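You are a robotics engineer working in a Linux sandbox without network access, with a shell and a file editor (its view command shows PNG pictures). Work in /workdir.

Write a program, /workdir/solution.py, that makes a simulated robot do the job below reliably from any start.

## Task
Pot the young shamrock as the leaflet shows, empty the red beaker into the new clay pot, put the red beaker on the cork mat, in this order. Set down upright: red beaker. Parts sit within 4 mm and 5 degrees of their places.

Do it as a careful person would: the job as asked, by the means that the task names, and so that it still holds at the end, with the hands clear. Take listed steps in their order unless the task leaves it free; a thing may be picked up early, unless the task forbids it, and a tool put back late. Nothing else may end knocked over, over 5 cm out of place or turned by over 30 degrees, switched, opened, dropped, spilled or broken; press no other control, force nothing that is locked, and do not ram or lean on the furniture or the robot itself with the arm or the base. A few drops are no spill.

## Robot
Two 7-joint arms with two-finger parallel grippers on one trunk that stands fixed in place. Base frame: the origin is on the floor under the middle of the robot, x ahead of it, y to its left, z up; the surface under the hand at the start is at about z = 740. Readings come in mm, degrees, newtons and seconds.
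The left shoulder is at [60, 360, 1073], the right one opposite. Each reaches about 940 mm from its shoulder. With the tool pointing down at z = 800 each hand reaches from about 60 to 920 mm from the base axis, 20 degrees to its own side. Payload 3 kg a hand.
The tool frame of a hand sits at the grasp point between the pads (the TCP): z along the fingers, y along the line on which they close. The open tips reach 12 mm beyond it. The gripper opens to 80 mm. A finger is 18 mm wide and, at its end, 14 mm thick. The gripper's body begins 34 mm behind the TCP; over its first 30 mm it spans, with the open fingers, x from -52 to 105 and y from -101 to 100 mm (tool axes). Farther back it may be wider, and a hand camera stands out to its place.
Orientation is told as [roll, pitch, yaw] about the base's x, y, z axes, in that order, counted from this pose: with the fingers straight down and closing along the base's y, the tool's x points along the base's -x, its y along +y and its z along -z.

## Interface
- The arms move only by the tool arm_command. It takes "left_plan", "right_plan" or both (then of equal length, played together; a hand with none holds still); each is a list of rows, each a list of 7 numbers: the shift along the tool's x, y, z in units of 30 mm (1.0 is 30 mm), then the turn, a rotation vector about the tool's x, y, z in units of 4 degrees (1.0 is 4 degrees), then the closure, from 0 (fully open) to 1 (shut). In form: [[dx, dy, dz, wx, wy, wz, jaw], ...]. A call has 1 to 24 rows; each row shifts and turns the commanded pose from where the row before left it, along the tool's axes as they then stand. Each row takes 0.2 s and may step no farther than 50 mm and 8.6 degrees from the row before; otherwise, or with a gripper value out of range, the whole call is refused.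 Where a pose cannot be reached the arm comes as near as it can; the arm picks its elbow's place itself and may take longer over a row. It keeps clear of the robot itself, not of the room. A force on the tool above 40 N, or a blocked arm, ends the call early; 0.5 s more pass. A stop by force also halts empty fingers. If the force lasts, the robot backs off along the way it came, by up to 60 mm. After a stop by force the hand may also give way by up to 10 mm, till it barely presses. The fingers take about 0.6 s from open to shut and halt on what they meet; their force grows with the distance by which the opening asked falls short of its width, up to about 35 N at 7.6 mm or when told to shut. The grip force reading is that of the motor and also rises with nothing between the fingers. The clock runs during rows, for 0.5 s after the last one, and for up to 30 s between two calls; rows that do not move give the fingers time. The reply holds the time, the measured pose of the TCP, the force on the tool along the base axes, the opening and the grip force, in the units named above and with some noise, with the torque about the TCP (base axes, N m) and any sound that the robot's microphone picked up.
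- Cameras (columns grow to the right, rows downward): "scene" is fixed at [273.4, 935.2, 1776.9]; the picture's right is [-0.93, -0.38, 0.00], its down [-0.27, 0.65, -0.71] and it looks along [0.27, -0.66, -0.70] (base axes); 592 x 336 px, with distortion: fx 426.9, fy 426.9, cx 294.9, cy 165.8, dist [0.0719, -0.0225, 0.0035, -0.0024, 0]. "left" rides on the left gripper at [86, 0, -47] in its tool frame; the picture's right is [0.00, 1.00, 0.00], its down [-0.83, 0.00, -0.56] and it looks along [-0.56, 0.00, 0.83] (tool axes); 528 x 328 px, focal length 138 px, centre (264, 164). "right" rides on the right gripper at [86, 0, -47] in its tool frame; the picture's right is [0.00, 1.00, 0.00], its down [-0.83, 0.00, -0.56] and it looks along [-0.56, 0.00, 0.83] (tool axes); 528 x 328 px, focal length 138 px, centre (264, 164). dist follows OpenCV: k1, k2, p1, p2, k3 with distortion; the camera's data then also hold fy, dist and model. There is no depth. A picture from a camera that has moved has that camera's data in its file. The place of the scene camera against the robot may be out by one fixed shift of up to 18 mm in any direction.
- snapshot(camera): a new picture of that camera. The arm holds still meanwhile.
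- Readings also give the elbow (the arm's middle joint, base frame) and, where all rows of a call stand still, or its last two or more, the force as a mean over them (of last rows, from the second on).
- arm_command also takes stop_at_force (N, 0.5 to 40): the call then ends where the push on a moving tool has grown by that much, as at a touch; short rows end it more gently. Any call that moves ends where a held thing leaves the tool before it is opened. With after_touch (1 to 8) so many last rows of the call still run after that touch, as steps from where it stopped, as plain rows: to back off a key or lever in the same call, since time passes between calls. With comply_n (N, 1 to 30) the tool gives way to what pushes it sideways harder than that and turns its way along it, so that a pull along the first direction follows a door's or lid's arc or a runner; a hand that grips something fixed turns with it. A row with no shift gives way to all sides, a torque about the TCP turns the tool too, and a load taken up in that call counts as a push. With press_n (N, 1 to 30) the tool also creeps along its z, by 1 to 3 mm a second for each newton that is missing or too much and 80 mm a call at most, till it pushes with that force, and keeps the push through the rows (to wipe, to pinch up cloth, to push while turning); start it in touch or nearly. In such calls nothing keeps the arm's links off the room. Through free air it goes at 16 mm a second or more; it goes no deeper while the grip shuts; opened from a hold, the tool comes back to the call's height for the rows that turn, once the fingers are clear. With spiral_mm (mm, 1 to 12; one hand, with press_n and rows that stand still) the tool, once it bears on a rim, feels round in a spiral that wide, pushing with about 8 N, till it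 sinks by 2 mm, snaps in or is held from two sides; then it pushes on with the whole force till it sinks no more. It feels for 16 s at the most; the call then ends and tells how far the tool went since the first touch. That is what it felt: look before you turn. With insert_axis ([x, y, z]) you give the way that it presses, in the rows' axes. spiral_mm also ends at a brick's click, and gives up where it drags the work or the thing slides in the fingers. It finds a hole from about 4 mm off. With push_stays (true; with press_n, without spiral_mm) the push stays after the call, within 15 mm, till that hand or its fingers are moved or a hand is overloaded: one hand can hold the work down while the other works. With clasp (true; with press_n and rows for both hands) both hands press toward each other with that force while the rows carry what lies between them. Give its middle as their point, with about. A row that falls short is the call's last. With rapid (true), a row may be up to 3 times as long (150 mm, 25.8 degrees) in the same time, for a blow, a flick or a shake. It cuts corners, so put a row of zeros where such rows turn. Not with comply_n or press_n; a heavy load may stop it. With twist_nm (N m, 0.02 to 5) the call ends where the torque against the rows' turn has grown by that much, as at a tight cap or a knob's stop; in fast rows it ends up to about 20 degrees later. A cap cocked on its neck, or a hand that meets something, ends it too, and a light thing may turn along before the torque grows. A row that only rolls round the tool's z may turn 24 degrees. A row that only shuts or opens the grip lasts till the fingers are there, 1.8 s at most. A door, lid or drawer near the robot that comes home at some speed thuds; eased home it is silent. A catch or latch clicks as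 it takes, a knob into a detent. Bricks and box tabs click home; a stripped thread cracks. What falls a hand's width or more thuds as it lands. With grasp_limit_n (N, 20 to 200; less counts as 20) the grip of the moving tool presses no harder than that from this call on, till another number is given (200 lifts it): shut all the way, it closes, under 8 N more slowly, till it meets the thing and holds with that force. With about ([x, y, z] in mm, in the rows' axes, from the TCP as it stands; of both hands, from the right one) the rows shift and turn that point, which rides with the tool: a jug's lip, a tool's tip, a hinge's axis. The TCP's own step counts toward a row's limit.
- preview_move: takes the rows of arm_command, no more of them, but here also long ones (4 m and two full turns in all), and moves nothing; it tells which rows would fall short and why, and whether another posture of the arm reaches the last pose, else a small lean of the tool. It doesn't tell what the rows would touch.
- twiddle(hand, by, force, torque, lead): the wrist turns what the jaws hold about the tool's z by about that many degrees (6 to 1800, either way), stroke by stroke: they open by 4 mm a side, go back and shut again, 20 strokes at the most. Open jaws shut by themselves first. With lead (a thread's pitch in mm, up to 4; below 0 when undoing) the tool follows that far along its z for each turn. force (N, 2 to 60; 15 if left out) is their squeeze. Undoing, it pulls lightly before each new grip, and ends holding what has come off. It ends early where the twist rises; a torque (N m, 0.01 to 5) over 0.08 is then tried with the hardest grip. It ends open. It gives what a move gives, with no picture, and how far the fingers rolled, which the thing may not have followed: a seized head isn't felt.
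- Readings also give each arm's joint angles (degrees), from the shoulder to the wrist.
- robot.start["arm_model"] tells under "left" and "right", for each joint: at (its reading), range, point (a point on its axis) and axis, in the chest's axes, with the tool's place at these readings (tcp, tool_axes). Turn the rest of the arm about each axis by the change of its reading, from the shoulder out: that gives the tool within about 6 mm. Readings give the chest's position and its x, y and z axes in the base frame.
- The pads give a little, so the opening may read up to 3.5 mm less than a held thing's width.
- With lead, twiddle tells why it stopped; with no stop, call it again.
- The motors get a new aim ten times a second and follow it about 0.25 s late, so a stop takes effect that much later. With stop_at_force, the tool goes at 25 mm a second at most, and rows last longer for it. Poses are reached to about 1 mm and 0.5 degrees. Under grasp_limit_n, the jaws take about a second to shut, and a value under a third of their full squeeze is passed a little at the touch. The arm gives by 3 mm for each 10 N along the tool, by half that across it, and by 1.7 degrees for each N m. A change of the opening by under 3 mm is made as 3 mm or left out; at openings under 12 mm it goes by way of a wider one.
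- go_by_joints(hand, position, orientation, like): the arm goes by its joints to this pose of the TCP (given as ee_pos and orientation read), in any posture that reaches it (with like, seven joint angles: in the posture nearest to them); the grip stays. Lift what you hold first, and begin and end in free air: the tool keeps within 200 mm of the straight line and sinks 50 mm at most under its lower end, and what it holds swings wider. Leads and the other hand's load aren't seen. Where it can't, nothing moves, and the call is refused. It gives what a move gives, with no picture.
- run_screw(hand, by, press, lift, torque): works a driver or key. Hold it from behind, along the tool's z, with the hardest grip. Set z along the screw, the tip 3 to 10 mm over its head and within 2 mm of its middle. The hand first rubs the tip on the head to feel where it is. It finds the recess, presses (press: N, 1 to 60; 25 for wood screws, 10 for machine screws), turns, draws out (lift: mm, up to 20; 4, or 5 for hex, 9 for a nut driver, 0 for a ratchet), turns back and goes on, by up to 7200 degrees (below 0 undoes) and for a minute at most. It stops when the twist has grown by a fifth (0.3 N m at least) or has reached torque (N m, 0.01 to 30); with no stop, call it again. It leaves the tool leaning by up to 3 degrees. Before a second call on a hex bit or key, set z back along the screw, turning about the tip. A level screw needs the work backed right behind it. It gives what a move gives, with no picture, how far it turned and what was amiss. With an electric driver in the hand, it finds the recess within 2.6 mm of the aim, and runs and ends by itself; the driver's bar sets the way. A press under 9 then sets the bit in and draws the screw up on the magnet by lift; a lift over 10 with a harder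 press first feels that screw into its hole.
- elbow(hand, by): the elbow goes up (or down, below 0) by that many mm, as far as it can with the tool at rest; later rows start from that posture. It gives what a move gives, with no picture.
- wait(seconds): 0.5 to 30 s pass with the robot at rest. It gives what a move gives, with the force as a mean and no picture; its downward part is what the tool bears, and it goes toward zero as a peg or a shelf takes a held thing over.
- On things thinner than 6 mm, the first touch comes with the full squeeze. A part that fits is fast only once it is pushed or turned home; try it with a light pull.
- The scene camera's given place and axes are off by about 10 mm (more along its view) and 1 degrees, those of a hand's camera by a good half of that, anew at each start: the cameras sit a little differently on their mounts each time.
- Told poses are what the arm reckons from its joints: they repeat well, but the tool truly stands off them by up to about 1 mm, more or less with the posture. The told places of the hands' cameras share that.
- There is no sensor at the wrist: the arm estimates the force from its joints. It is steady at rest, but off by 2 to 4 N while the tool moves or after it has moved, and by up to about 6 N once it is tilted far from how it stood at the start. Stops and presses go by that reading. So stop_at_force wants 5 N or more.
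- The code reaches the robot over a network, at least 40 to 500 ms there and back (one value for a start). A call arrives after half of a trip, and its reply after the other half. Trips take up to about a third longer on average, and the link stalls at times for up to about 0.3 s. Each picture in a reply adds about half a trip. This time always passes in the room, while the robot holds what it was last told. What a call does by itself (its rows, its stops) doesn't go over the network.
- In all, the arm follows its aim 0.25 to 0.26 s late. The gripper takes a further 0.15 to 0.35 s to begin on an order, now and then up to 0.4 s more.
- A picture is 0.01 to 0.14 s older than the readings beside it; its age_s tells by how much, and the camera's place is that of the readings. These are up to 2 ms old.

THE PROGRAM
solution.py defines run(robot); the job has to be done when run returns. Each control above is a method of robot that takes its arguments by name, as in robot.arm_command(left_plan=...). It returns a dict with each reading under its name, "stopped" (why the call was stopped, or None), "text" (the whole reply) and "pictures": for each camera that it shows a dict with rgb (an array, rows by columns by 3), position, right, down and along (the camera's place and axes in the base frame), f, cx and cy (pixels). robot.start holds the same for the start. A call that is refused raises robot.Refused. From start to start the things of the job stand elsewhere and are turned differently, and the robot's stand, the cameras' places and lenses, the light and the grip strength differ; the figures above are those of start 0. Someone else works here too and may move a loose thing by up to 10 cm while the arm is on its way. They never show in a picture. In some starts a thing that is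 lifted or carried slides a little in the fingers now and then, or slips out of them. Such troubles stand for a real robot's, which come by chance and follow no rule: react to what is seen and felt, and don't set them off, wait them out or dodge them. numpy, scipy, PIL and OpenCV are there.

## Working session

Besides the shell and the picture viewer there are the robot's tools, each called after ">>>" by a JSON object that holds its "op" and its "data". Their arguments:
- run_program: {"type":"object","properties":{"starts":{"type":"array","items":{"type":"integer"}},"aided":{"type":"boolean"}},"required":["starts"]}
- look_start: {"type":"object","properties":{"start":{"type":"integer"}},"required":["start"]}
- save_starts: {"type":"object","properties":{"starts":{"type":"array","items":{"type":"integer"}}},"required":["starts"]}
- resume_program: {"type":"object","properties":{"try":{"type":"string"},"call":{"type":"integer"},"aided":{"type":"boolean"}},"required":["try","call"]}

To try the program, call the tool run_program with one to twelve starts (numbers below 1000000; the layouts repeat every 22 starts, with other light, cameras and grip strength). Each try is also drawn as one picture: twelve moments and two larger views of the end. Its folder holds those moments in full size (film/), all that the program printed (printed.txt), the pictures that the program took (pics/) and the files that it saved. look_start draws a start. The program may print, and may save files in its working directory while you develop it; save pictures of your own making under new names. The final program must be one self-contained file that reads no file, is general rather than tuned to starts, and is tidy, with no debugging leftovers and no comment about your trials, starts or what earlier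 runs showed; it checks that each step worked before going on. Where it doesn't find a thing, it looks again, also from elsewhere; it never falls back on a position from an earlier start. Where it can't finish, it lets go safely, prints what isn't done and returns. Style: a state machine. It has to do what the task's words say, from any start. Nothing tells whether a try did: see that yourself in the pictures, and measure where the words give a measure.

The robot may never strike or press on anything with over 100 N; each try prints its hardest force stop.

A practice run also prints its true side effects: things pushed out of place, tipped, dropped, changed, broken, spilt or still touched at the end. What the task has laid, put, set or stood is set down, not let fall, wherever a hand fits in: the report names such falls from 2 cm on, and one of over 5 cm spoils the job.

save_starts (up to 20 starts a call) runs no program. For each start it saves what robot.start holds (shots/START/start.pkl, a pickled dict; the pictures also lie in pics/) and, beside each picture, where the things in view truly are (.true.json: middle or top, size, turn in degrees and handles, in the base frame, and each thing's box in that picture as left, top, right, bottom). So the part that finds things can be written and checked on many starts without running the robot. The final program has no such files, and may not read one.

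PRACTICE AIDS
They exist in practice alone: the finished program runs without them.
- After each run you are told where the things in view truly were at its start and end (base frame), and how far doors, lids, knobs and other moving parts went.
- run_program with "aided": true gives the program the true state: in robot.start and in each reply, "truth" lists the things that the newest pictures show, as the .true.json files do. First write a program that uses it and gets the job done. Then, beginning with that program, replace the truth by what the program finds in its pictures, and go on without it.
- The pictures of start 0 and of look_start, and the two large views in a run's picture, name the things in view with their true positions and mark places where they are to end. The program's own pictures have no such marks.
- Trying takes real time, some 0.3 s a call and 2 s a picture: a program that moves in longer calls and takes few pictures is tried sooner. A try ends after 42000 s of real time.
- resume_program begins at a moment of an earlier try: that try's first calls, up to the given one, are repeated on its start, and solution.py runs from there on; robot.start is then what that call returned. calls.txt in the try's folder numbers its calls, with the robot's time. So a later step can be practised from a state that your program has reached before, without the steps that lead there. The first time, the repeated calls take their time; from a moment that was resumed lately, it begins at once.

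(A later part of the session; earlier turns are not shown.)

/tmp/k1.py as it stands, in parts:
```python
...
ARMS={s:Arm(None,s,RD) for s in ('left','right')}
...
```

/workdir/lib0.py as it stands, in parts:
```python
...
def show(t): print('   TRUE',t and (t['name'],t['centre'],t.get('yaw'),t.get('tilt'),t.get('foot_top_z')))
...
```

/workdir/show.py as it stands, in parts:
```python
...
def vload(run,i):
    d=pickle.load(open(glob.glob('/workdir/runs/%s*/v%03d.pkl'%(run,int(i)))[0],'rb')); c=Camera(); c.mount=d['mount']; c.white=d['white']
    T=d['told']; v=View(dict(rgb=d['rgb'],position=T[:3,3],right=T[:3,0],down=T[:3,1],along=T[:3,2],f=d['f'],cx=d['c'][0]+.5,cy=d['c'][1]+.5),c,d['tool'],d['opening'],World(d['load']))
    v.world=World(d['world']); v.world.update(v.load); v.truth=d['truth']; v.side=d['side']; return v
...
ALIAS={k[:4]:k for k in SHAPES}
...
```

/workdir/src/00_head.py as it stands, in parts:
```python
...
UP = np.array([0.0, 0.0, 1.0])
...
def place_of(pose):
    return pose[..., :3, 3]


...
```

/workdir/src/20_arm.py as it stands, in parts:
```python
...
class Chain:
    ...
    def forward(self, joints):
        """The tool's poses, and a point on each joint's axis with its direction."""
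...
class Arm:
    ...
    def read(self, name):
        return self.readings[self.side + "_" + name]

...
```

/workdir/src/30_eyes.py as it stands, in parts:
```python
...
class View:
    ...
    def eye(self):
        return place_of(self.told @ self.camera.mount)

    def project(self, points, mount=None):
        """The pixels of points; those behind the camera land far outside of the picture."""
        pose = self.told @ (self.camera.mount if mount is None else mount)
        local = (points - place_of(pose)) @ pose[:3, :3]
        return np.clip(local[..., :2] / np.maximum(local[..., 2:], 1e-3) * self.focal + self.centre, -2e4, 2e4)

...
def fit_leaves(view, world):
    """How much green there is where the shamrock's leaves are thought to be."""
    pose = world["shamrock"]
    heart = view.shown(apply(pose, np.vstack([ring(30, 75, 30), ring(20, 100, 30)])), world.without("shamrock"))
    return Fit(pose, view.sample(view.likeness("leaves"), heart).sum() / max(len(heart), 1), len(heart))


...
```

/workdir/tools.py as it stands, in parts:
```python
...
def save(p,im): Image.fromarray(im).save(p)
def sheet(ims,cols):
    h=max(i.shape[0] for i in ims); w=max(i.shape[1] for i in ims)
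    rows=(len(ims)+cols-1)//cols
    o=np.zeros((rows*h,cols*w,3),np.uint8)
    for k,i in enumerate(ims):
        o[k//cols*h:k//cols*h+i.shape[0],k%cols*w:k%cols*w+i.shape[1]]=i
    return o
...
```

```bash
cd /workdir && cat src/50_job.py; cat debug_tail.py; cat lg.py; cat build.sh
```

```text
# --------------------------------------------------------------------------------------------------------- job

# The steps in their order, each with the thing that it is aimed at.
BEARERS = {"saucer": "stand", "pot": "saucer", "drainage disc": "pot", "coir disc": "pot", "shamrock": "pot",
           "label": "stand", "soil": "pot", "beaker": "mat"}

# Where the left camera surveys the table from, with the hand's azimuth and lean; the right one mirrors it.
SURVEY = (((570, 330, 1080), 0, -8), ((700, 400, 1050), -80, -15), ((600, 60, 1080), -15, -15),
          ((720, -10, 1040), 75, -10), ((550, 200, 1010), -25, 12))
PARKED = (430.0, 480.0, 1120.0)
LANDMARKS = ("saucer", "pot", "beaker", "stand", "mat")
TALL = ("saucer", "pot", "shamrock", "label", "beaker")
TOUCH = 7.0


class Stuck(Exception):
    """The job cannot go on."""


class Job:
    """The state machine. Each state is a method that returns the next state."""

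    def __init__(self, robot):
        self.robot, self.readings = robot, dict(robot.start)
        self.arms = [Arm(robot, side, self.readings) for side in ("left", "right")]
        self.cameras = {arm: Camera() for arm in self.arms}
        self.world, self.ground, self.doubted = World(), None, set()
        self.todo, self.flaws, self.tries, self.stumbles = list(BEARERS), [], dict.fromkeys(BEARERS, 0), 0
        self.arm = self.name = self.transfer = self.asides = self.held = self.delivery = None

    def run(self):
        state = self.survey
        try:
            while state:
                state = state()
        except (Stuck, self.robot.Refused) as reason:
            print("Stopped:", reason)
            self.give_up()
        for arm in self.arms:
            self.park(arm)
        for line in self.flaws + [step + ": not done" for step in self.todo]:
            print(line)

    # States

    def survey(self):
        """Look over the table with both hands, calibrate their cameras and find every thing."""
        views = self.sweep()
        for camera in self.cameras.values():
            camera.white = learn_white([view for view in views if view.camera is camera])
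        for name in LANDMARKS:
            self.world[name] = search(name, views, self.world, margin=12)[0]
        fit(views, self.world, dict.fromkeys(LANDMARKS, RESTING), (8, 6, 4, 3, 2, 1.5), tuple(self.cameras.values()))
        missing = [name for name in [*SEARCHES, "drainage disc"] if not self.find(name, views)]
        for name in missing:
            self.world.pop(name, None)
        for name in missing:
            if name != "leaflet" and not self.seek(name):
                raise Stuck("cannot find the " + name)
        turns = [self.world["stand"] @ upright(yaw=yaw) for yaw in (0, 180)]
        self.world["stand"] = max(turns, key=lambda pose: darkness(views, self.world, apply(pose, SLOT[None])))
        self.ground = cv2.convexHull(np.vstack([apply(pose, SHAPES[name].skin)[:, :2]
                                                for name, pose in self.world.items()]).astype(np.float32))
        if not self.examine("shamrock"):
            self.doubted.add("shamrock")
        return self.locate

    def locate(self):
        """Find again whatever is not where it was thought to be; what bears other things comes first."""
        for name in sorted(self.doubted, key=list(SHAPES).index):
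            if not self.seek(name):
                raise Stuck("cannot find the " + name)
        self.doubted.clear()
        return self.judge

    def judge(self):
        """A step is done when its thing has been seen in its place; one that is nearly there is tried again."""
        step = self.todo[0]
        if step != "soil":
            miss = np.linalg.norm(place_of(self.world[step] - self.seat()))
            final = miss < 20 and (step.endswith("disc") or self.tries[step] > 5)
            if miss < (15 if step == "beaker" else 4 if final or step == "saucer" else 2.5):
                self.todo.pop(0)
            elif final:
                self.flaws.append("%s: %.0f mm off its place" % (self.todo.pop(0), miss))
        return self.choose if self.todo else None

    def choose(self):
        """Plan the next transfer: the next step itself, or one that makes room for it."""
        step = self.todo[0]
        self.tries[step] += 1
        if self.tries[step] > 10:
            raise Stuck("too many tries at the " + step)
        goals = self.goals()
        if step == "saucer" and not workable(self.arms, self.world, self.world["stand"]):
            self.transfer = plan_stand(self.arms, self.world, self.ground)
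        else:
            loose = [name for name in reversed(self.todo) if name not in ("soil", "label")]
            self.transfer = plan_step(self.arms, step.replace("soil", "beaker"), goals, self.world, self.ground, loose)
        if not self.transfer:
            raise Stuck("no way to handle the " + step)
        self.arm, self.name = self.transfer.arm, self.transfer.name
        self.asides = None if self.transfer.goals is goals else self.transfer.goals
        self.world[self.name] = self.transfer.start
        return self.approach

    def approach(self):
        """Bring the open jaws round the thing by stages, looking at each whether it is still there."""
        arm, name, grip = self.arm, self.name, self.transfer.grip
        before, opening = backed(grip, STANDOFF), HANDLING[name].gap
        rise = max(0.0, SHAPES[name].height + 12 - apply(before, gripper_points(opening))[:, 2].min())
        stages = densified([shifted(before, UP * rise), before, grip][int(rise < 5):], step=30)
        if not self.travel(arm, self.world[name] @ stages[0], self.transfer.joints, opening):
            return self.recover
        for stage in [*stages[1:], grip]:
            view = self.look(arm)
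            self.watch(view)
            if (self.doubted or not self.confirm(name, view, faint=stage is grip)
                    or not arm.follow([self.world[name] @ stage], step=10, stop_at_force=TOUCH)):
                return self.recover
        return self.grasp

    def grasp(self):
        """Close the jaws and lift; their opening and the camera tell whether the thing is held."""
        arm, handling = self.arm, HANDLING[self.name]
        arm.set_jaws(0, grasp_limit_n=handling.squeeze)
        if not handling.widths[0] < arm.opening < handling.widths[1]:
            return self.recover
        self.held, self.stumbles = inverse(arm.pose) @ self.world[self.name], 0
        if arm.follow([shifted(arm.pose, UP * 24)], step=8) and self.weigh_up(self.look(arm)):
            return self.carry
        return self.recover

    def carry(self):
        """Take the thing to just above its goal, and correct that by sight until both agree."""
        arm, name = self.arm, self.name
        for looks in range(5):
            start = arm.pose @ self.held
            self.delivery = plan_delivery(arm, name, start, self.goals() if self.asides is None else self.asides,
                                          self.world)
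            if not self.delivery:
                return self.divert
            if not arm.follow(self.delivery.path @ inverse(self.held), step=25, turn=5):
                return self.recover
            distance, angle = apart(start, shifted(self.delivery.path[-1], UP * (start - self.delivery.path[-1])[2, 3]))
            if looks and distance < 2.5 and angle < 2:
                break
            view = self.look(arm)
            if not self.weigh_up(view):
                return self.recover
            hidden = name == "beaker" and not looks
            if self.asides is None and (hidden or not self.confirm(BEARERS[self.todo[0]], view)):
                base = "mat" if self.todo[0] == "beaker" else "stand"
                if not self.seek(base):
                    self.doubted.add(base)
                    return self.divert
                if name == "saucer" and not workable(self.arms, self.world, self.world["stand"]):
                    return self.divert
        return self.pour if len(self.delivery.goal) > 1 else self.set_down

    def divert(self):
        """The goal cannot be reached with this grip: head for a free spot."""
        if self.asides is not None and len(self.asides) > 24:
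            raise Stuck("nowhere to put the " + self.name)
        self.asides = self.free_places()
        return self.carry

    def pour(self):
        """Tip the beaker slowly with its lip between the leaves and the rim, and right it again."""
        arm, tools = self.arm, self.delivery.goal @ inverse(self.held)
        emptied = arm.follow(tools[:4], step=15, turn=4) and arm.follow(tools[4:], step=5, turn=1)
        if emptied:
            self.robot.wait(seconds=1.0)
            self.todo.pop(0)
        reached = np.argmin([apart(arm.pose, tool)[1] for tool in tools])
        if arm.follow(tools[reached::-1], step=15, turn=5) and self.weigh_up(self.look(arm)):
            return self.carry
        return self.recover

    def set_down(self):
        """Lower the thing until it rests, let go and draw back."""
        arm, name, handling = self.arm, self.name, HANDLING[self.name]
        goal = self.delivery.goal[0]
        tool = goal @ inverse(self.held)
        overshoot = 0.0 if handling.drop and self.asides is None or name == "shamrock" else 1.5
        arm.follow([shifted(tool, UP * -overshoot)], step=5, stop_at_force=TOUCH)
        if name == "label" and (arm.pose - tool)[2, 3] > 3:
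            arm.command([[0.0] * 6 + [arm.closure]], press_n=8, spiral_mm=4,
                        insert_axis=(-arm.pose[2, :3]).tolist())
        if not self.holding():
            return self.recover
        if (arm.pose - tool)[2, 3] > 4 and self.tries[self.todo[0]] < 8:
            self.tries[self.todo[0]] += 1
            arm.follow([shifted(arm.pose, UP * 20)], step=10)
            return self.carry
        self.world[name] = shifted(goal, UP * ((TABLE if self.asides is not None else self.seat()[2, 3]) - goal[2, 3]))
        self.release()
        return self.check

    def check(self):
        """Measure where the thing has come to rest."""
        bearers = [] if self.asides is not None else ["mat" if self.name == "beaker" else "stand"]
        if not self.examine(self.name, *bearers):
            self.doubted.add(self.name)
        return self.locate

    def recover(self):
        """A move was cut short. With the thing still in hand, find another way; else draw back and look again."""
        if self.holding():
            self.stumbles += 1
            if self.stumbles < 5:
                return self.carry if self.stumbles < 3 else self.divert
        self.let_go()
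        self.doubted.add(self.name)
        return self.locate

    # What the states share: goals

    def seat(self):
        """The place of the thing of the present step; the stack is kept to the middle of what bears it."""
        step = self.todo[0]
        if step not in SEATS:
            return shifted(self.world["mat"], UP * SHAPES["mat"].height)
        seat = self.world["stand"] @ SEATS[step]
        below = [] if step == "label" else self.placed()[step != "pot":]
        centres = [place_of(seat)] + [place_of(self.world[part]) for part in below]
        return shifted(seat, ((np.min(centres, axis=0) + np.max(centres, axis=0)) / 2 - place_of(seat)) * (1, 1, 0))

    def placed(self):
        return [part for part in SEATS if part not in self.todo]

    def goals(self):
        return pourings(self.world["pot"]) if self.todo[0] == "soil" else placings(self.todo[0], self.seat())

    def free_places(self):
        """The goals of putting the held thing aside."""
        world = self.world.moved(self.name, self.arm.pose @ self.held)
        return np.concatenate([spins(frame(spot))[:, None]
                               for spot in spread_spots([self.arm], self.name, world, self.ground, False)])

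    # Looking

    def look(self, arm):
        picture = self.robot.snapshot(camera=arm.side)["pictures"][arm.side]
        load = World({self.name: arm.pose @ self.held} if self.held is not None and arm is self.arm else {})
        return View(picture, self.cameras[arm], arm.pose, arm.opening, load)

    def sweep(self):
        """Pictures of the whole table."""
        views = []
        for arm in self.arms:
            for eye, azimuth, lean in SURVEY:
                axes = leaning(azimuth * arm.outward, lean)
                tool = frame(np.multiply(eye, (1, arm.outward, 1)) - axes @ LENS, axes)
                self.travel(arm, tool, arm.chain.solve(tool[None])[0][0])
                views.append(self.look(arm))
        return views

    def look_from(self, eye, target):
        """A picture from a given place, as a list that is empty if no hand gets there."""
        for arm in sorted(self.arms, key=lambda arm: (arm is not self.arm, -arm.outward * target[1])):
            choice = plan_view(arm, eye, target, self.world)
            if choice and self.travel(arm, *choice):
                return [self.look(arm)]
        return []

    def find(self, name, views, region=TABLE_REGION, base=TABLE):
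        """Search the views for a thing that stands at some height. True if it is found."""
        if name == "drainage disc":
            result = fit_holes(views, region, base)
            found = result.support > 0.65
        else:
            pose, score = search(name, views, self.world, LEAFLET_REGION if name == "leaflet" else region, base)
            pose = shifted(pose, UP * 7 * (name == "label" and base == TABLE))
            result = fit(views, self.world.moved(name, pose), {name: RESTING})[name]
            found = score > 0.3 and (result.support > SURE or name in ("shamrock", "leaflet"))
        if found:
            self.note(name, result.pose)
        return found

    def note(self, name, pose):
        """Enter a thing's new pose, and take along what belongs to it."""
        if name == "stand" and name in self.world:
            pose = pose @ upright(yaw=180 * (abs(wrapped(yaw_of(pose) - yaw_of(self.world[name]))) > 90))
        if name in ROUND and name in self.world:
            pose = upright(*place_of(pose), yaw_of(self.world[name]))
        stack = ["stand"] + self.placed()
        if name in stack and name in self.world:
            change = pose @ inverse(self.world[name])
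            self.world.update({part: change @ self.world[part] for part in stack})
        if name == "label" and (name not in self.world or apart(self.world[name], self.world["block"])[0] < 10):
            self.world["block"] = shifted(pose, UP * -7)
        self.world[name] = pose

    def confirm(self, name, view, faint=False):
        """False if a view shows that a thing is not where it is thought to be; else its pose is refined."""
        result = measure(name, view, self.world.without(*view.load))
        if result.count < FEW or name == "shamrock" and result.pose[2, 3] > TABLE + 20:
            return True
        if np.linalg.norm(place_of(result.pose - self.world[name])) > 7:
< truncated lines 301-312 >
... == "shamrock" else measure(name, view, self.world)
                if result.count >= FEW and result.support < GONE:
                    self.doubted.add(name)

    def examine(self, name, *bearers):
        """Measure a thing, and those that bear it, from close above. True if it is about where it was thought."""
        foot = place_of(self.world[name])
        eye = foot + UP * (FOLIAGE_EYE if name == "shamrock" else SHAPES[name].height + 190)
        for view in self.look_from(eye - 130 * self.world[name][:3, 1] * (name == "label"), foot):
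            self.watch(view)
            self.doubted.update(bearer for bearer in bearers if not self.confirm(bearer, view))
            result = (fit_foliage(view, self.world[name]) if name == "shamrock"
                      else measure(name, view, self.world, RESTING))
            if result.support > SURE:
                self.note(name, result.pose)
                return True
        return False

    def seek(self, name):
        """Look for a thing round its last place, then all over the table. True if it is found."""
        def found(views, region, base=TABLE):
            return views and self.find(name, views, region, base) and (name != "shamrock" or self.examine(name))

        if name in self.world:
            views = []
            for side in (1, -1):
                views += self.look_round(place_of(self.world[name]), side)
                result = measure(name, views[-1], self.world) if views and name != "shamrock" else None
                if result and result.count >= FEW and result.support > 0.75:
                    # A glance past a load is too coarse for small corrections.
                    if self.held is None or np.linalg.norm(place_of(result.pose - self.world[name])) > 5:
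                        self.note(name, result.pose)
                    return True
            last = self.world[name]
            if (last[2, 3] > TABLE + 3 and found(views, surroundings(last, 140), last[2, 3])
                    or found(views, surroundings(last, 240))):
                return True
        return self.held is None and found(self.sweep(), TABLE_REGION)

    def look_round(self, target, side):
        """A picture of a place from one side, as a list that is empty if no hand gets there."""
        if self.held is None:
            return self.look_from(target + (-130, 70 * side, 320), target)
        arm = self.arm
        delivery = plan_peek(arm, self.name, arm.pose @ self.held, target, side, self.world)
        return [self.look(arm)] if delivery and arm.follow(delivery.path @ inverse(self.held)) else []

    def weigh_up(self, view):
        """Measure how the thing sits in the hand. False if it is not there."""
        name, handling = self.name, HANDLING[self.name]
        if not self.holding():
            return False
        # The shamrock hangs loosely, and stands up on its foot again when it is let go.
        pivot = view.load[name] if name == "shamrock" else view.tool
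        result = measure(name, view, view.load, handling.play, pivot)
        if result.support > SURE:
            standing = upright(*place_of(result.pose), yaw_of(view.load[name]))
            self.held = inverse(view.tool) @ (standing if name == "shamrock" else result.pose)
        return True

    # Moving

    def travel(self, arm, tool, joints, opening=80):
        """Take an empty hand to a pose, straight if that is free and else from above. True if it got there."""
        for other in self.arms:
            if other is not arm:
                self.park(other)
        self.arm, arm.closure = arm, 1 - opening / 80
        way = densified([arm.pose, tool])
        posture = passable(arm, arm.joints, way, self.world)
        if (posture is None or posture_change(posture, joints) > 0.8
                or self.world.clearance(way, gripper_points(80), 40.0).min() < 25):
            high = aloft(tool)
            arm.follow([aloft(arm.pose)])
            posture = passable(arm, joints, [tool, high], World())
            if posture is None or not arm.swing(high, posture):
                return False
            return arm.follow([shifted(tool, UP * min(90, (high - tool)[2, 3]))]) and arm.follow(
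                [tool], step=8, stop_at_force=TOUCH)
        return arm.follow([tool], step=45, turn=8)

    def park(self, arm):
        tool = frame(np.multiply(PARKED, (1, arm.outward, 1)), POINTING_DOWN)
        if apart(arm.pose, tool)[0] > 20:
            arm.follow([aloft(arm.pose)])
            arm.swing(tool, arm.chain.solve(tool[None])[0][0])

    def release(self):
        """Open the jaws and draw back."""
        for opening in HANDLING[self.name].release if self.arm.closure == 1 else ():
            self.arm.set_jaws(opening)
        self.held = None
        self.arm.follow([backed(self.arm.pose, STANDOFF)], step=10)

    def let_go(self):
        """Lower whatever is still held until it rests, open the jaws and draw back."""
        if self.held is not None:
            load = self.arm.pose @ self.held
            self.world[self.name] = self.world.settled(self.name, load)
            if self.holding():
                self.arm.follow([shifted(self.arm.pose, UP * (self.world[self.name] - load)[2, 3])], step=5,
                                stop_at_force=TOUCH)
        self.release()

    def holding(self):
        return (self.held is not None and not self.arm.slipped
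                and self.arm.opening > HANDLING[self.name].widths[0] - 2)

    def give_up(self):
        """Put whatever is still held down on a free spot."""
        if self.holding():
            load = self.arm.pose @ self.held
            delivery = plan_delivery(self.arm, self.name, load, self.free_places(), self.world)
            if delivery:
                self.arm.follow(delivery.path @ inverse(self.held))
            self.let_go()


def run(robot):
    Job(robot).run()


import pickle as _pk, traceback as _tb, time as _time
_NAMES={'wooden pot stand':'stand','yellow name label':'label','glazed saucer':'saucer','new clay pot':'pot','drainage disc':'drainage disc','coir disc':'coir disc','young shamrock':'shamrock','red beaker':'beaker','cork mat':'mat','little label block':'block','leaflet':'leaflet'}
class _Spy:
    def __init__(s,r):
        s.r=r; s.start=r.start; s.Refused=r.Refused; s.T={}; s.U={}; s.t=0; s.job=None; s.f=open('log.txt','w'); s.n=0; s.views=0; s.take(r.start,'start',{})
    def log(s,*a): print('%5.1f #%d'%(s.t,s.n),*a,file=s.f,flush=True)
    def take(s,rep,what,kw):
        s.t=rep.get('time_s',s.t); j=s.job
        if rep.get('stopped'): s.log('   STOP',what,str(rep['stopped'])[:90])
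        txt=rep.get('text','')
        for line in txt.split('\n'):
            if any(w in line.lower() for w in ('sound','heard','short','spiral','felt')): s.log('   TEXT',line[:5],line[line.find('can:')+4:][:110] if 'can:' in line else line[:160],np.round(rep.get(j.arm.side+'_joint angles',0)) if j and j.arm else '')
        for t in rep.get('truth') or []:
            k=_NAMES.get(t['name'])
            if 'tuft' in t['name']: s.U[t['name'][:3]]=t
            if not k or 'centre' not in t: continue
            o=s.T.get(k); s.T[k]=t
            if o and j and not (j.name==k and j.arm and j.arm.closure==1):
                d=np.subtract(t['centre'],o['centre'])
                if np.linalg.norm(d[:2])>2.5: s.log('   MOVED',k,o['centre'],d,'yaw',t['yaw']-o['yaw'],'tilt',t['tilt'],what,'tcp',np.round(place_of(j.arm.pose)-o['centre']) if j.arm else '', '->',np.round(np.subtract(rep.get(j.arm.side+'_ee_pos',(0,0,0)),o['centre'])) if j.arm else '')
    def __getattr__(s,n):
        f=getattr(s.r,n)
        def g(**k):
            s.n+=1
            try: rep=f(**k)
            except s.Refused as e: s.log('   REFUSED',n,str(e)[:150]); raise
            s.take(rep,n,k); return rep
        return g
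    def err(s,k,P):
        t=s.T.get(k)
        if not t or P is None: return '?'
        h={'shamrock':23,'leaflet':0}.get(k,SHAPES[k].height/2); d=apply(P,UP[None]*h)[0]-t['centre']
        per={'stand':360,'mat':90,'label':360,'shamrock':360}.get(k)
        return 'e(%.1f,%.1f,%.1f'%tuple(d)+(' y%.0f'%((yaw_of(P)-t['yaw']+per/2)%per-per/2) if per else '')+(' t%.0f/%d'%(tilt_of(P),t['tilt']) if t['tilt'] or tilt_of(P)>.5 else '')+')'
    def miss(s,k):
        if k not in s.T or 'stand' not in s.T: return ''
        b=s.T['mat' if k=='beaker' else 'stand']; t=s.T[k]; P=upright(*b['centre'][:2],740,b['yaw'])@SEATS.get(k,np.eye(4))
        return 'TRUEMISS (%.1f,%.1f) z%d tilt%d'%(*((t['centre']-place_of(P))@P[:3,:3])[:2],t['foot_top_z'][0],t['tilt'])
def run(robot):
    S=_Spy(robot); job=S.job=Job(S); G=globals(); last={}
    def wrapf(n):
        f=G[n]
        def g(*a,**k):
            r=f(*a,**k); last[n]=r; return r
        G[n]=g
    for n in ('fit','fit_foliage','search','measure','fit_holes'): wrapf(n)
    def F(k,w='measure'):
        r=last.get('fit',{}).get(k) if w=='fit' else last.get(w); return 's%.2f/%d %s'%(r.support,r.count,S.err(k,r.pose)) if r else ''
    def wrap(n,after):
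        f=getattr(job,n)
        def g(*a,**k):
            t0=_time.process_time(); r=f(*a,**k); m=after(r,*a)
            if m is not None: S.log(n,m,'(%.0fs cpu)'%(_time.process_time()-t0) if n=='choose' else '')
            return r
        g.__name__=n; setattr(job,n,g)
    def looked(v,arm):
        S.views+=1
        if SAVE: _pk.dump(dict(rgb=v.rgb.astype(np.uint8),told=v.told,f=v.focal,c=v.centre,tool=v.tool,opening=v.opening,joints=arm.joints,load=dict(v.load),mount=v.camera.mount,white=v.camera.white,side=arm.side,world=dict(job.world),truth=dict(S.T)),open('v%03d.pkl'%S.views,'wb'))
    wrap('look',looked)
    nm=lambda r:getattr(r,'__name__',r)
    wrap('survey',lambda r:' '.join(k[:4]+S.err(k,p) for k,p in job.world.items() if k!='leaflet')+' mounts %s'%[np.round(place_of(c.mount),1).tolist() for c in job.cameras.values()])
    wrap('choose',lambda r:r and '== %s: %s %s grip%d cost%.0f %s'%(job.todo[0],job.name,job.arm.side,[np.allclose(g.tool,job.transfer.grip) for g in HANDLING[job.name].grips].index(True),job.transfer.cost,'' if job.asides is None else 'ASIDE %s'%np.round(place_of(job.asides[0,0]))))
    for n in ('approach','carry','divert','pour','recover'): wrap(n,lambda r:'-> '+nm(r) if nm(r) in('recover','divert','choose') else None)
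    def slid():
        t=S.T.get(job.name); n=inverse(job.transfer.grip); h={'shamrock':23}.get(job.name,SHAPES[job.name].height/2)
        return np.round(apply(inverse(job.arm.pose),np.array([t['centre']]))[0]-apply(n,UP[None]*h)[0],1) if t else ''
    wrap('grasp',lambda r:'open %.1f -> %s intool %s'%(job.arm.opening,nm(r),slid()))
    wrap('set_down',lambda r:'-> %s goal z%.0f %s'%(nm(r),job.delivery.goal[0,2,3],S.miss(job.name)))
    wrap('judge',lambda r:job.name and '%s %s todo %d %s'%(job.name,S.miss(job.name),len(job.todo),job.flaws or ''))
    wrap('confirm',lambda r,k,v:'v%d %s %s %s'%(S.views,k,r,F(k))) 
    wrap('weigh_up',lambda r,v:'v%d %s o%.1f prior%s %s'%(S.views,r,v.opening,S.err(job.name,v.load[job.name]),F(job.name)))
    wrap('examine',lambda r,k,*a:'v%d %s %s '%(S.views,k,r)+('%.2f %s'%(last['fit_foliage'].support,S.err(k,last['fit_foliage'].pose)) if k=='shamrock' and 'fit_foliage' in last else F(k)))
    wrap('find',lambda r,k,*a:None if r and job.ground is None else 'v%d %s %s %.2f %s'%(S.views,k,r,last['search'][1],F(k,'fit_holes' if k[0]=='d' else 'fit')))
    wrap('seek',lambda r,k:'v%d %s %s %s'%(S.views,k,bool(r),S.err(k,job.world.get(k))))
    wrap('watch',lambda r,v:'v%d doubted %s'%(S.views,job.doubted) if job.doubted else None)
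    wrap('travel',lambda r,*a:None if r else 'FAILED')
    pour=job.pour
    def poured():
        R=apply(job.delivery.goal[5],ring(29,140)); az=bearing(R[R[:,2].argmin()]-place_of(job.world['pot'])); S.log('POUR az %.0f plant-rel %.0f'%(az,(az-S.T['shamrock']['yaw'])%360),S.err('pot',job.world['pot']),S.err('beaker',job.arm.pose@job.held),S.miss('shamrock')); return pour()
    job.pour=poured
    rel=job.release
    def release():
        k=job.name
        if not job.holding() or not job.delivery: return rel()
        cen=lambda:np.array(S.T[k]['centre'],float)
        g=place_of(job.delivery.goal[0])+UP*{'shamrock':23}.get(k,SHAPES[k].height/2); a=cen(); t=S.T[k]['tilt']; o=job.arm.opening; P=job.arm.pose; rel(); b=cen()
        y=unit(P[:3,1]*(1,1,0)); ax=np.column_stack([np.cross(UP,y),y,UP])
        S.log('REL',k[:4],'g%d'%[np.allclose(x.tool,job.transfer.grip) for x in HANDLING[k].grips].index(True),'o%.1f t%d'%(o,t),*np.round((a-g)@ax,1),'>',*np.round((b-g)@ax,1))
    job.release=release
    HOOK(job,S)
    try: job.run()
    except Exception: S.log(_tb.format_exc()); print(_tb.format_exc()[-300:])
    if not job.todo and AFTER:
        pot=place_of(job.world['pot'])
        for d in ((0,0,290),(-110,-90,250),(-110,90,250)): job.look_from(pot+d,pot+UP*40)
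        job.park(job.arm)
    S.log('END todo',job.todo,job.flaws,' '.join(k[:4]+' '+S.miss(k)[9:] for k in list(SEATS)+['beaker']))
SAVE=AFTER=True
def HOOK(job,S): pass
# lg.py runprefix [width]: one short block a run; repeated kinds of lines are counted
import sys,re,glob
W=int(sys.argv[2]) if len(sys.argv)>2 else 120
for d in sorted(glob.glob('/workdir/runs/%s*'%sys.argv[1]),key=lambda d:(d.split('_start')[0],int(d.split('start')[-1]))):
    seen={}; out=[]; steps=[]; end=''
    for l in open(d+'/log.txt'):
        l=re.sub(r'^ *[0-9.]+ ','',l.rstrip()); l=re.sub(r' +',' ',l).replace('TRUEMISS ','').replace(' tilt0','').replace(' disc','').replace('-0.0','0').replace('.0,',',').replace('.0)',')').replace('.0]',']')
        if re.search(r'confirm .* True|weigh_up v\d+ True|examine .* True|changed by as much|set_down -> check|grasp open .* carry|survey|judge|REL |seek v\d+ (stand|mat) True|find v\d+ \S+ True|approach -> recover',l): continue
        m=re.match(r'#\d+ choose == (\w+): (\w+) (\w)\w+ grip(\d+) cost(\d+) (ASIDE)?',l)
        if m: steps.append('%s%s%s%s'%(m[2][:3],m[3].upper(),m[4],'*' if m[6] else '')); continue
        if ' END ' in l: end=re.sub(r' z\d+','',l.split('END todo')[1]).replace(' [] []',''); continue
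        if ' POUR ' in l: steps.append('pour@'+l.split('plant-rel ')[1].split()[0]); continue
        l=re.sub(r'STOP arm_command stopped in row \d+ \(\w+ hand\): (the held thing left).*',r'\1',l); l=re.sub(r'\[[^]]*\] (\[[^]]*\]) yaw \S+',r'\1',l) if 'MOVED' in l else l
        k=re.sub(r'[-\d.]+|\[.*|e\(.*','',l)
        if k in seen: seen[k][1]+=1
        else: seen[k]=[l.replace('arm_command ','')[:W],1]; out.append(seen[k])
    print('###',d.split('/')[-1],' '.join(steps))
    for l,n in out: print(l+(' x%d'%n if n>1 else ''))
    print('END',end[:200])
#!/bin/bash
# build.sh [debug [extra tail]]
cd /workdir; cat src/*.py > solution.py
[ -n "$1" ] && cat debug_tail.py >> solution.py
[ -n "$2" ] && cat "$2" >> solution.py
python3 -m py_compile solution.py && wc -l solution.py
```

```bash
cd /workdir && grep -n "def confirm" -A 28 src/50_job.py; python3 lg.py 052; cat /tmp/pl1.py; cat /tmp/pl.py; cat ed.py
```

```text
295:    def confirm(self, name, view, faint=False):
296-        """False if a view shows that a thing is not where it is thought to be; else its pose is refined."""
297-        result = measure(name, view, self.world.without(*view.load))
298-        if result.count < FEW or name == "shamrock" and result.pose[2, 3] > TABLE + 20:
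299-            return True
300-        if np.linalg.norm(place_of(result.pose - self.world[name])) > 7:
301-            return False
302-        if result.support > (0.7 if name == "stand" else SURE):
303-            self.note(name, result.pose)
304-            return True
305-        # An outline that stays faint after the thing has been found again and again is just hard to see.
306-        return result.support > GONE and (faint or self.tries[self.todo[0]] > 2)
307-
308-    def watch(self, view):
309-        """Doubt the tall things on the table that a view shows to be gone."""
310-        for name in set(TALL) - set(self.placed()) - {self.name}:
311-            if np.linalg.norm(place_of(self.world[name]) - view.eye) < 400:
312-                result = fit_leaves(view, self.world) if name == "shamrock" else measure(name, view, self.world)
313-                if result.count >= FEW and result.support < GONE:
314-                    self.doubted.add(name)
315-
316-    def examine(self, name, *bearers):
317-        """Measure a thing, and those that bear it, from close above. True if it is about where it was thought."""
318-        foot = place_of(self.world[name])
319-        eye = foot + UP * (FOLIAGE_EYE if name == "shamrock" else SHAPES[name].height + 190)
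320-        for view in self.look_from(eye - 130 * self.world[name][:3, 1] * (name == "label"), foot):
321-            self.watch(view)
322-            self.doubted.update(bearer for bearer in bearers if not self.confirm(bearer, view))
323-            result = (fit_foliage(view, self.world[name]) if name == "shamrock"
### 052_start8 sauL1 potL1 draL3 coiR9 shaR6* shaL0 shaL0 shaL0 shaL0 shaL0 labL0 beaR0 pour@285
#101 MOVED pot [-3. 7. 5.] tilt 7 tcp [183. 48. -18.] -> [194. 48. -35.] x2
#101 MOVED drainage [-3. 4. 5.] tilt 7 tcp [182. 47. 12.] -> [193. 48. -5.] x3
#108 confirm v35 pot False s0.29/186 e(3.3,-7.1,-0.8) x10
#130 set_down -> carry goal z807 (43.2,-21.5) z857 x2
#159 MOVED coir [ -3. 2. -36.] tilt 0 tcp [ 3. -5. 10.] -> [ 3. -5. 10.]
END  sauc (0.5,-1) pot (-3.5,-3.1) drai (-6.4,-4.2) coir (0.6,-4) sham (-5.5,-2.2) labe (1.1,-0.5) beak (0.4,-2.2)
### 052_start9 sauL1 sauL1 sauL1 sauL1 sauL1 sauL1 sauL1 sauL1 sauL1 sauL1
#30 watch v12 doubted {'shamrock'} x10
#33 seek v13 saucer True e(1.2,-0.7,0.1) x10
#39 watch v16 doubted {'shamrock', 'saucer'} x10
#39 seek v16 shamrock True e(-0.4,1.9,0.0 y0) x10
END  ['saucer', 'pot', 'drainage', 'coir', 'shamrock', 'label', 'soil', 'beaker'] [] sauc (4.8,190.3) pot (212.6,200.6) drai (96.2,323.6) coir (263.9,336.4) sham (135.4,61.8) labe (9.7,-75.3) beak (-125.3
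### 052_start10 sauR1 potL0 potL0 draL1* draR2 coiL9 shaR0 shaR0 beaL0* labL3 beaR0 pour@63
#53 MOVED pot [-51. -34. 0.] tilt 0 tcp [-385. 204. 337.] -> [-18. -71. 84.] x2
#54 confirm v18 pot False s0.06/234 e(66.1,44.8,-0.3) x5
#59 seek v20 pot True e(0.1,-0.1,-0.3)
#167 the held thing left
#167 grasp open 30.1 -> recover intool [18.2 1. 17.9]
#168 MOVED shamrock [ 8. -2. -1.] tilt 0 tcp [ -3. 1. 104.] -> [ -3. 1. 104.]
#176 watch v52 doubted {'shamrock'}
#176 seek v52 shamrock True e(0,-0.6,0.0 y0)
END  sauc (0.2,-0.2) pot (0.2,-0.2) drai (0.5,0.8) coir (-1.4,1.4) sham (-1.4,1.4) labe (-0.5,-0.1) beak (0.3,-3)
### 052_start11 sauR1 sauR1 potL1 draL1* draR4 coiL9 shaR0 labL0 beaR0 beaR0 beaR0 beaR0 beaR0 beaR0 beaR0 beaR0 beaR0 beaR0
#30 MOVED saucer [-5. 57. 1.] tilt 0 tcp [-78. 43. 142.] -> [-77. 45. 52.]
#31 confirm v12 saucer False s0.02/232 e(3.9,-57.1,-0.9)
#36 seek v14 saucer True e(0.5,0.7,-0.9)
#221 find v70 stand False 0.00 s0.00/0 e(-240.1,-239.8,0.1 y80) x10
#221 seek v70 stand False e(-0.1,0.2,0.1 y-0) x10
#221 carry -> divert x10
#232 watch v72 doubted {'stand'} x10
#561 MOVED beaker [ 7. 11. 0.] tilt 2 tcp [ -2. 1. -12.] -> [ -2. 1. -12.] x2
END  ['soil', 'beaker'] [] sauc (0.8,0.1) pot (1.8,-0.1) drai (-0.2,0.3) coir (1.8,-0.1) sham (0.6,-0.9) labe (-0.2,0.2) beak (-364.1,-82.6)
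### 052_start12 staL3* sauL1 potL1 potL1 draL1 coiL0 coiL0 shaR2 labR4 beaR0 pour@313
#94 confirm v32 pot False s0.55/242 e(-0.1,-0.6,-0.8) x5
#97 seek v33 pot True e(-0.8,-0.1,-0.8)
#123 MOVED coir [-90. 39. 0.] tilt 0 tcp [ 0. 1. 147.] -> [-0. 1. 57.]
#124 confirm v40 coir False s0.00/106 e(90.4,-38.1,-1)
#129 seek v42 coir True e(-0.5,0.5,-1)
END  sauc (-1.7,-0.5) pot (-0.3,-0.4) drai (-0.3,1) coir (-0.3,1) sham (-1,0.2) labe (-0.6,0.5) beak (-0.9,-0.5)
### 052_start13 sauR1 potR0 draL1* draR1 coiL4* coiR0 shaR0 labR4 beaR0 pour@8
END  sauc (0.5,0.1) pot (-0.5,0.3) drai (-1.1,2.4) coir (-0.1,2.2) sham (0,3.2) labe (-0.6,0.5) beak (0,0)
exec(open('/tmp/pl.py').read())
for n in map(int,sys.argv[1:]):
    W=full(n); arms=arms_of(n); G=ground_of(W); s='%d '%n; t0=time.time()
    if not workable(arms,W,W['stand']):
        T=plan_stand(arms,W,G)
        if T: g=T.goals[0,0]; s+='STAND %s %.0fmm %.0fdeg '%(T.arm.side[0],*apart(g,W['stand'])); W['stand']=g
        else: s+='STAND NONE '
        s+='(%.0fs) '%(time.time()-t0)
    todo=list(SEATS)+['soil','beaker']
    for i,name in enumerate(todo):
        t0=time.time(); thing='beaker' if name=='soil' else name
        goal=W['stand']@SEATS[name] if name in SEATS else shifted(W['mat'],UP*5.6)
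        goals=pourings(W['pot']) if name=='soil' else placings(name,goal)
        s+=name[:4]+':'
        for _ in range(4):
            T=plan_step(arms,thing,goals,W,G,[k for k in todo[i:][::-1] if k not in('soil','label')])
            if not T: s+='NONE'; break
            gi=[k for k,g in enumerate(HANDLING[T.name].grips) if np.allclose(g.tool,T.grip)]
            s+='%s%d=%.0f'%(T.arm.side[0],gi[0],T.cost)
            if T.goals is goals: break
            W[T.name]=T.goals[0,0]; s+='[%s>%d,%d]'%(T.name[:2],*place_of(W[T.name])[:2])
        s+=' '+('(%.0fs) '%(time.time()-t0) if time.time()-t0>8 else '')
        if name!='soil': W[name]=goal
    print(s,flush=True)
import glob,sys,time,os; sys.path.insert(0,'/workdir')
for m in sorted(glob.glob('/workdir/src/*.py')): exec(open(m).read())
from tools import *
KEY={'drain':'drainage disc','coir':'coir disc','plant':'shamrock'}
def layout(n):
    W=World()
    for k,t in truth(n).items():
        if k in NAMES:
            k=KEY.get(NAMES[k],NAMES[k]); P=upright(t['centre'][0],t['centre'][1],t['foot_top_z'][0],t['yaw'])
            W[k]=P@frame((0,-96.5,0)) if k=='leaflet' else P
    W['block']=shifted(W['label'],-7*UP)
    return W
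import pickle
for f in surveys():
    n=int(f.split('start')[1].split('/')[0])%22
EXTRA={}
if os.path.exists('/workdir/tmp/extra.pkl'): EXTRA=pickle.load(open('/workdir/tmp/extra.pkl','rb'))
else:
    for f in surveys():
        n=int(f.split('start')[1].split('/')[0])%22; T=true_of(pickle.load(open(f,'rb')))
        EXTRA[n]={k:T[k] for k in ('mat','leaflet') if k in T}
    pickle.dump(EXTRA,open('/workdir/tmp/extra.pkl','wb'))
def full(n):
    W=layout(n)
    for k,t in EXTRA.get(n,{}).items():
        P=upright(t['centre'][0],t['centre'][1],740,t['yaw']); W[k]=P@frame((0,-96.5,0)) if k=='leaflet' else P
    W.setdefault('leaflet',upright(max(925,max(p[0,3]+SHAPES[k].radius*.8 for k,p in W.items() if abs(p[1,3])<250)+20),0,740,-90))
    if 'mat' not in W:
        for y in range(-380,-600,-10):
            if W.distance(np.array([[620,y,750.]]),200,table=False)[0]>90: break
        W['mat']=upright(620,y,740,0)
    return W
def arms_of(n):
    rd=start(n); return [Arm(None,s,rd) for s in ('left','right')]
def ground_of(W): return cv2.convexHull(np.vstack([apply(p,SHAPES[k].skin) for k,p in W.items()])[:,:2].astype(np.float32))
def sub(f,*pairs):
    p='/workdir/'+f; s=open(p).read()
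    for a,b in zip(pairs[::2],pairs[1::2]):
        assert s.count(a)==1,(s.count(a),a[:80]); s=s.replace(a,b)
    open(p,'w').write(s)
def method(f,name,new):
    import re
    p='/workdir/'+f; s=open(p).read()
    m=list(re.finditer(r'^( *)def %s\(.*?(?=^\1(?:def |@|# |class |[A-Z_]+ = )|^\S|\Z)'%name,s,re.S|re.M)); assert len(m)==1,(name,len(m))
    old=m[0].group(0); tail=old[len(old.rstrip('\n')):]
    open(p,'w').write(s[:m[0].start()]+(new.strip('\n')+tail if new else '')+s[m[0].end():])
```

```bash
cd /workdir && cat /tmp/cr.py; cat /tmp/k1.py; cat /tmp/x_pour.py; cat /tmp/st6.py | cut -c1-200; for s in 10 12 13; do ls runs/052_start$s/v*.pkl | tail -4 | tr '\n' ' '; echo; done; cat show.py
```

```text
exec(open('/workdir/show.py').read().split("if __name__")[0])
ims=[]; run=sys.argv[1]; k=3; w=int(sys.argv[2])
for i in sys.argv[3:]:
    v=vload(run,i); c=np.clip(v.project(place_of(v.world['pot'])[None]+UP*80)[0],w,(528-w,328-w)).astype(int)
    ims.append(cv2.resize(np.clip((v.rgb/255)**.65*255,0,255).astype(np.uint8)[c[1]-w:c[1]+w,c[0]-w:c[0]+w][::-1,::-1],(440,440),interpolation=cv2.INTER_CUBIC))
save('/workdir/tmp/a.png',sheet(ims,min(4,len(ims))))
exec(open('/workdir/show.py').read().split("if __name__")[0])
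import lib0
class R0: pass
RD=dict(lib0.MODEL); RD.setdefault('chest position',[0,0,1072.9]); RD.setdefault('chest axes',np.eye(3).tolist())
ARMS={s:Arm(None,s,RD) for s in ('left','right')}
def setarm(a,tool,q=None):
    if q is None: q=a.chain.solve(tool[None])[0][0]
    RD[a.side+'_ee_pos']=place_of(tool); RD[a.side+'_orientation']=Rotation.from_matrix(tool[:3,:3]@POINTING_DOWN).as_euler('xyz',degrees=True); RD[a.side+'_joint angles']=np.degrees(q)
if __name__=='__main__':
    print(np.degrees(ARMS['left'].chain.low),np.degrees(ARMS['left'].chain.high))
    for run,ii in (('044_start1',(24,25,28,31,32,33)),('044_start2',(31,32,34,35,36,37)),('044_start5',(32,33)),('044_start7',(15,))):
        for i in ii:
            v=vload(run,i); a=ARMS[v.side]; q,s=a.chain.solve(v.tool[None]); P,pts,_=a.chain.forward(q)
            print(run,i,v.side,place_of(v.tool).round(),np.degrees(q[0]).round(),s.round(1),'wrist dist',np.linalg.norm(pts[0,5]-pts[0,1]).round())
def lip_of(P): R=apply(P,ring(29,140)); return R[R[:,2].argmin()]
def HOOK(job,S):
    job.name='beaker'; job.held=np.array(HELD); job.arm.closure=1.0; arm=job.arm; other=[a for a in job.arms if a is not arm][0]
    def go():
        start=arm.pose@job.held; job.delivery=plan_delivery(arm,'beaker',start,job.goals(),job.world); arm.follow(job.delivery.path@inverse(job.held))
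        pot=place_of(job.world['pot']); lip=lip_of(job.delivery.goal[5]); az=bearing(lip-pot); ta=bearing(place_of(backed(job.delivery.goal[5]@inverse(job.held),100))-pot); S.log('lip az %.0f tool az %.0f plant-rel %.0f'%(az,ta,(az-yaw_of(job.world['shamrock']))%360))
        job.look(arm); cmd=arm.command
        def c2(rows,**k):
            cmd(rows,**k); L=lip_of(arm.pose@job.held)-pot; S.log('tilt',tilt_of(arm.pose@job.held).round(),np.round([np.hypot(*L[:2]),L[2]]),S.T['shamrock']['centre'],[u['now'] for u in S.U.values()],S.err('beaker',arm.pose@job.held))
        arm.command=c2; job.pour(); arm.command=cmd
        arm.follow([shifted(arm.pose,UP*150)]); arm.follow([shifted(arm.pose,unit((arm.chain.shoulder*(1,1.6,1)-place_of(arm.pose))*(1,1,0))*200)])
        S.snapshot(camera='scene'); job.park=lambda a:0
        for d in (0,1,2):
            ch=plan_view(other,pot+[UP*330+(-40,40,0),(-130,-90,260),(60,130,260)][d],pot,job.world)
            if ch: other.swing(*ch); job.look(other)
        job.todo=[]
    job.survey=go
STATE={'cams': {'left': ([[0.9999951183062499, -0.0027237931960190803, -0.0015311153759632588, -2.218052378460525], [0.002717989095628325, 0.9999891614394326, -0.0037801506499579745, 1.840007508188757
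FIRST='soil'
MODEL={'arm_model': {'left': {'at': [1.88, -4.94, -0.34, 118.98, -0.01, 65.99, 1.5], 'range': [[-164.0, 164.0], [-99.0, 99.0], [-164.0, 164.0], [6.0, 174.0], [-164.0, 164.0], [-33.0, 179.0], [-209.0, 

_J=Job.__init__
def _init(self,robot):
    robot.start.setdefault('arm_model',MODEL); robot.start.setdefault('chest position',[0,0,1072.9]); robot.start.setdefault('chest axes',np.eye(3).tolist())
    _J(self,robot); robot.T.update(STATE['truth'])
    if 'left_ee_pos' not in self.readings: self.readings.update(robot.wait(seconds=.5))
    for a in self.arms:
        self.cameras[a].mount,self.cameras[a].white=map(np.array,STATE['cams'][a.side])
        if a.side==STATE['side']: self.arm=a
    self.world=World({k:np.array(p) for k,p in STATE['world'].items()}); self.todo=self.todo[self.todo.index(FIRST):]
    self.ground=cv2.convexHull(np.vstack([apply(np.array(p),SHAPES[n].skin)[:,:2] for n,p in STATE['g'].items()]).astype(np.float32))
    self.survey=lambda:self.choose
Job.__init__=_init

HELD=[[0.06385313974260592, -0.004851396283908444, 0.9979475138999586, -55.33766503949869], [0.005192800810850544, -0.9999730308163943, -0.005193501671533404, -0.09319419598637069], [0.997945795804937
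runs/052_start10/v101.pkl runs/052_start10/v102.pkl runs/052_start10/v103.pkl runs/052_start10/v104.pkl 
runs/052_start12/v085.pkl runs/052_start12/v086.pkl runs/052_start12/v087.pkl runs/052_start12/v088.pkl 
runs/052_start13/v078.pkl runs/052_start13/v079.pkl runs/052_start13/v080.pkl runs/052_start13/v081.pkl 
# show.py run  v1:name[,name] v2:... -> tmp/a.png
import sys,glob,pickle; sys.path.insert(0,'/workdir')
for m in sorted(glob.glob('/workdir/src/*.py')): exec(open(m).read())
from tools import up,save,sheet
def vload(run,i):
    d=pickle.load(open(glob.glob('/workdir/runs/%s*/v%03d.pkl'%(run,int(i)))[0],'rb')); c=Camera(); c.mount=d['mount']; c.white=d['white']
    T=d['told']; v=View(dict(rgb=d['rgb'],position=T[:3,3],right=T[:3,0],down=T[:3,1],along=T[:3,2],f=d['f'],cx=d['c'][0]+.5,cy=d['c'][1]+.5),c,d['tool'],d['opening'],World(d['load']))
    v.world=World(d['world']); v.world.update(v.load); v.truth=d['truth']; v.side=d['side']; return v
def overlay(v,W,names,k=2,crop=None):
    im=up(np.clip((v.rgb/255)**.75*255,0,255).astype(np.uint8),k).copy(); allu=[]
    for n in names:
        X,u,N=v.outline(n,W[n],W if n not in v.load else v.load); s,ok=v.edges(n,u,N,1.5); allu.append(v.project(apply(W[n],SHAPES[n].skin)))
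        for p,o,t in zip(u,ok,s): cv2.circle(im,tuple(np.rint((p+.5)*k-.5).astype(int).tolist()),0 if k<3 else 1,(0,255,0) if o and abs(t)<.9 else (255,0,255),-1)
    if crop and allu:
        c=np.clip(np.median(allu[0],axis=0),crop,(528-crop,328-crop)).astype(int); im=im[(c[1]-crop)*k:(c[1]+crop)*k,(c[0]-crop)*k:(c[0]+crop)*k]
    return np.ascontiguousarray(im[::-1,::-1])
ALIAS={k[:4]:k for k in SHAPES}
if __name__=='__main__':
    ims=[]; k=1; crop=None; cols=3
    for a in sys.argv[1:]:
        if a.startswith('k='): k=int(a[2:])
        elif a.startswith('crop='): crop=int(a[5:])
        elif a.startswith('cols='): cols=int(a[5:])
        elif '_' in a: run=a
        else:
            i,_,n=a.partition(':'); v=vload(run,i); ims.append(overlay(v,v.world,[ALIAS[x] for x in n.split(',') if x],k,crop))
    save('/workdir/tmp/a.png',sheet(ims,min(cols,len(ims))))
```

```bash
cd /workdir && cat > /tmp/cr2.py <<'E'
# cr2.py name halfwidth run:view ... crops round a thing; negative view counts from the end
exec(open('/workdir/show.py').read().split("if __name__")[0])
ims=[]; w=int(sys.argv[2]); n=ALIAS[sys.argv[1][:4]] if sys.argv[1]!='pot' else 'pot'; S=int(__import__('os').environ.get('S',330))
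for a in sys.argv[3:]:
    run,i=a.split(':'); i=int(i)
    if i<0: i=int(sorted(glob.glob('/workdir/runs/%s/v*.pkl'%run))[i][-7:-4])
    v=vload(run+'/../'+glob.glob('/workdir/runs/'+run)[0].split('/')[-1] if 0 else run,i); c=np.clip(v.project(place_of(v.world[n])[None]+UP*80)[0],w,(528-w,328-w)).astype(int)
    ims.append(cv2.resize(np.clip((v.rgb/255)**.65*255,0,255).astype(np.uint8)[c[1]-w:c[1]+w,c[0]-w:c[0]+w][::-1,::-1],(S,S),interpolation=cv2.INTER_CUBIC))
save('/workdir/tmp/a.png',sheet(ims,min(4,len(ims))))
E
sed -i "s#glob.glob('/workdir/runs/%s\*/v%03d.pkl'%(run,int(i)))\[0\]#sorted(glob.glob('/workdir/runs/%s*/v%03d.pkl'%(run,int(i))),key=len)[0]#" show.py
python3 /tmp/cr2.py pot 62 052_start10:-3 052_start12:-3 052_start13:-3 052_start8:-3 && cp tmp/a.png tmp/b.png; S=250 python3 /tmp/cr2.py beaker 40 052_start10:-4 052_start12:-4 052_start11:72 052_start11:-1
```

```text
(no output)
```

View /workdir/tmp/b.png

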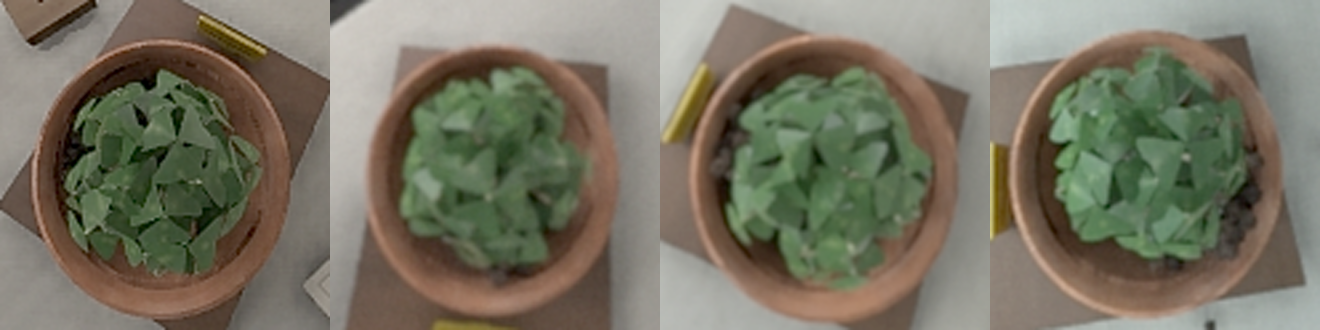

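View /workdir/tmp/a.png

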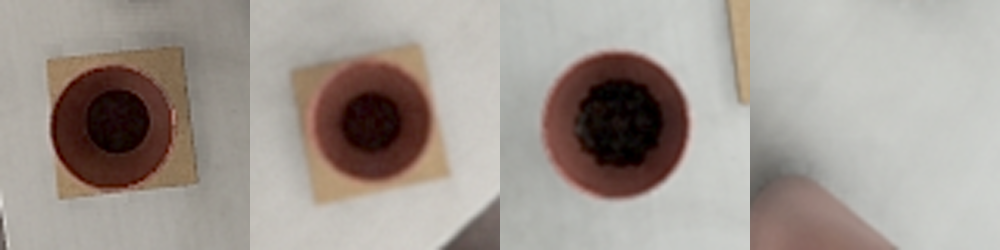

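```bash
cd /workdir && cat > /tmp/a1.py <<'E'
exec(open('/tmp/k1.py').read().split("if __name__")[0].replace('XX',''))
for s,a in ARMS.items():
    q=np.radians([[10,20,0,95,30,85,0.]]); P,pts,ax=a.chain.forward(q)
    print(s,(pts[0]-pts[0,5]).round()[3:],ax[0,3:].round(2),sep='\n')
for i in (12,16):
    v=vload('052_start9',i); print(fit_leaves(v,v.world)[1:],v.eye.round(),place_of(v.world['shamrock']).round())
E
python3 /tmp/a1.py; python3 show.py 052_start9 12:sham 16:sham cols=2
```

```text
Traceback (most recent call last):
  File "/tmp/a1.py", line 1, in <module>
    exec(open('/tmp/k1.py').read().split("if __name__")[0].replace('XX',''))
    ~~~~^^^^^^^^^^^^^^^^^^^^^^^^^^^^^^^^^^^^^^^^^^^^^^^^^^^^^^^^^^^^^^^^^^^^
  File "<string>", line 1
    exec(open('/workdir/show.py').read().split("
                                               ^
SyntaxError: unterminated string literal (detected at line 1)
```

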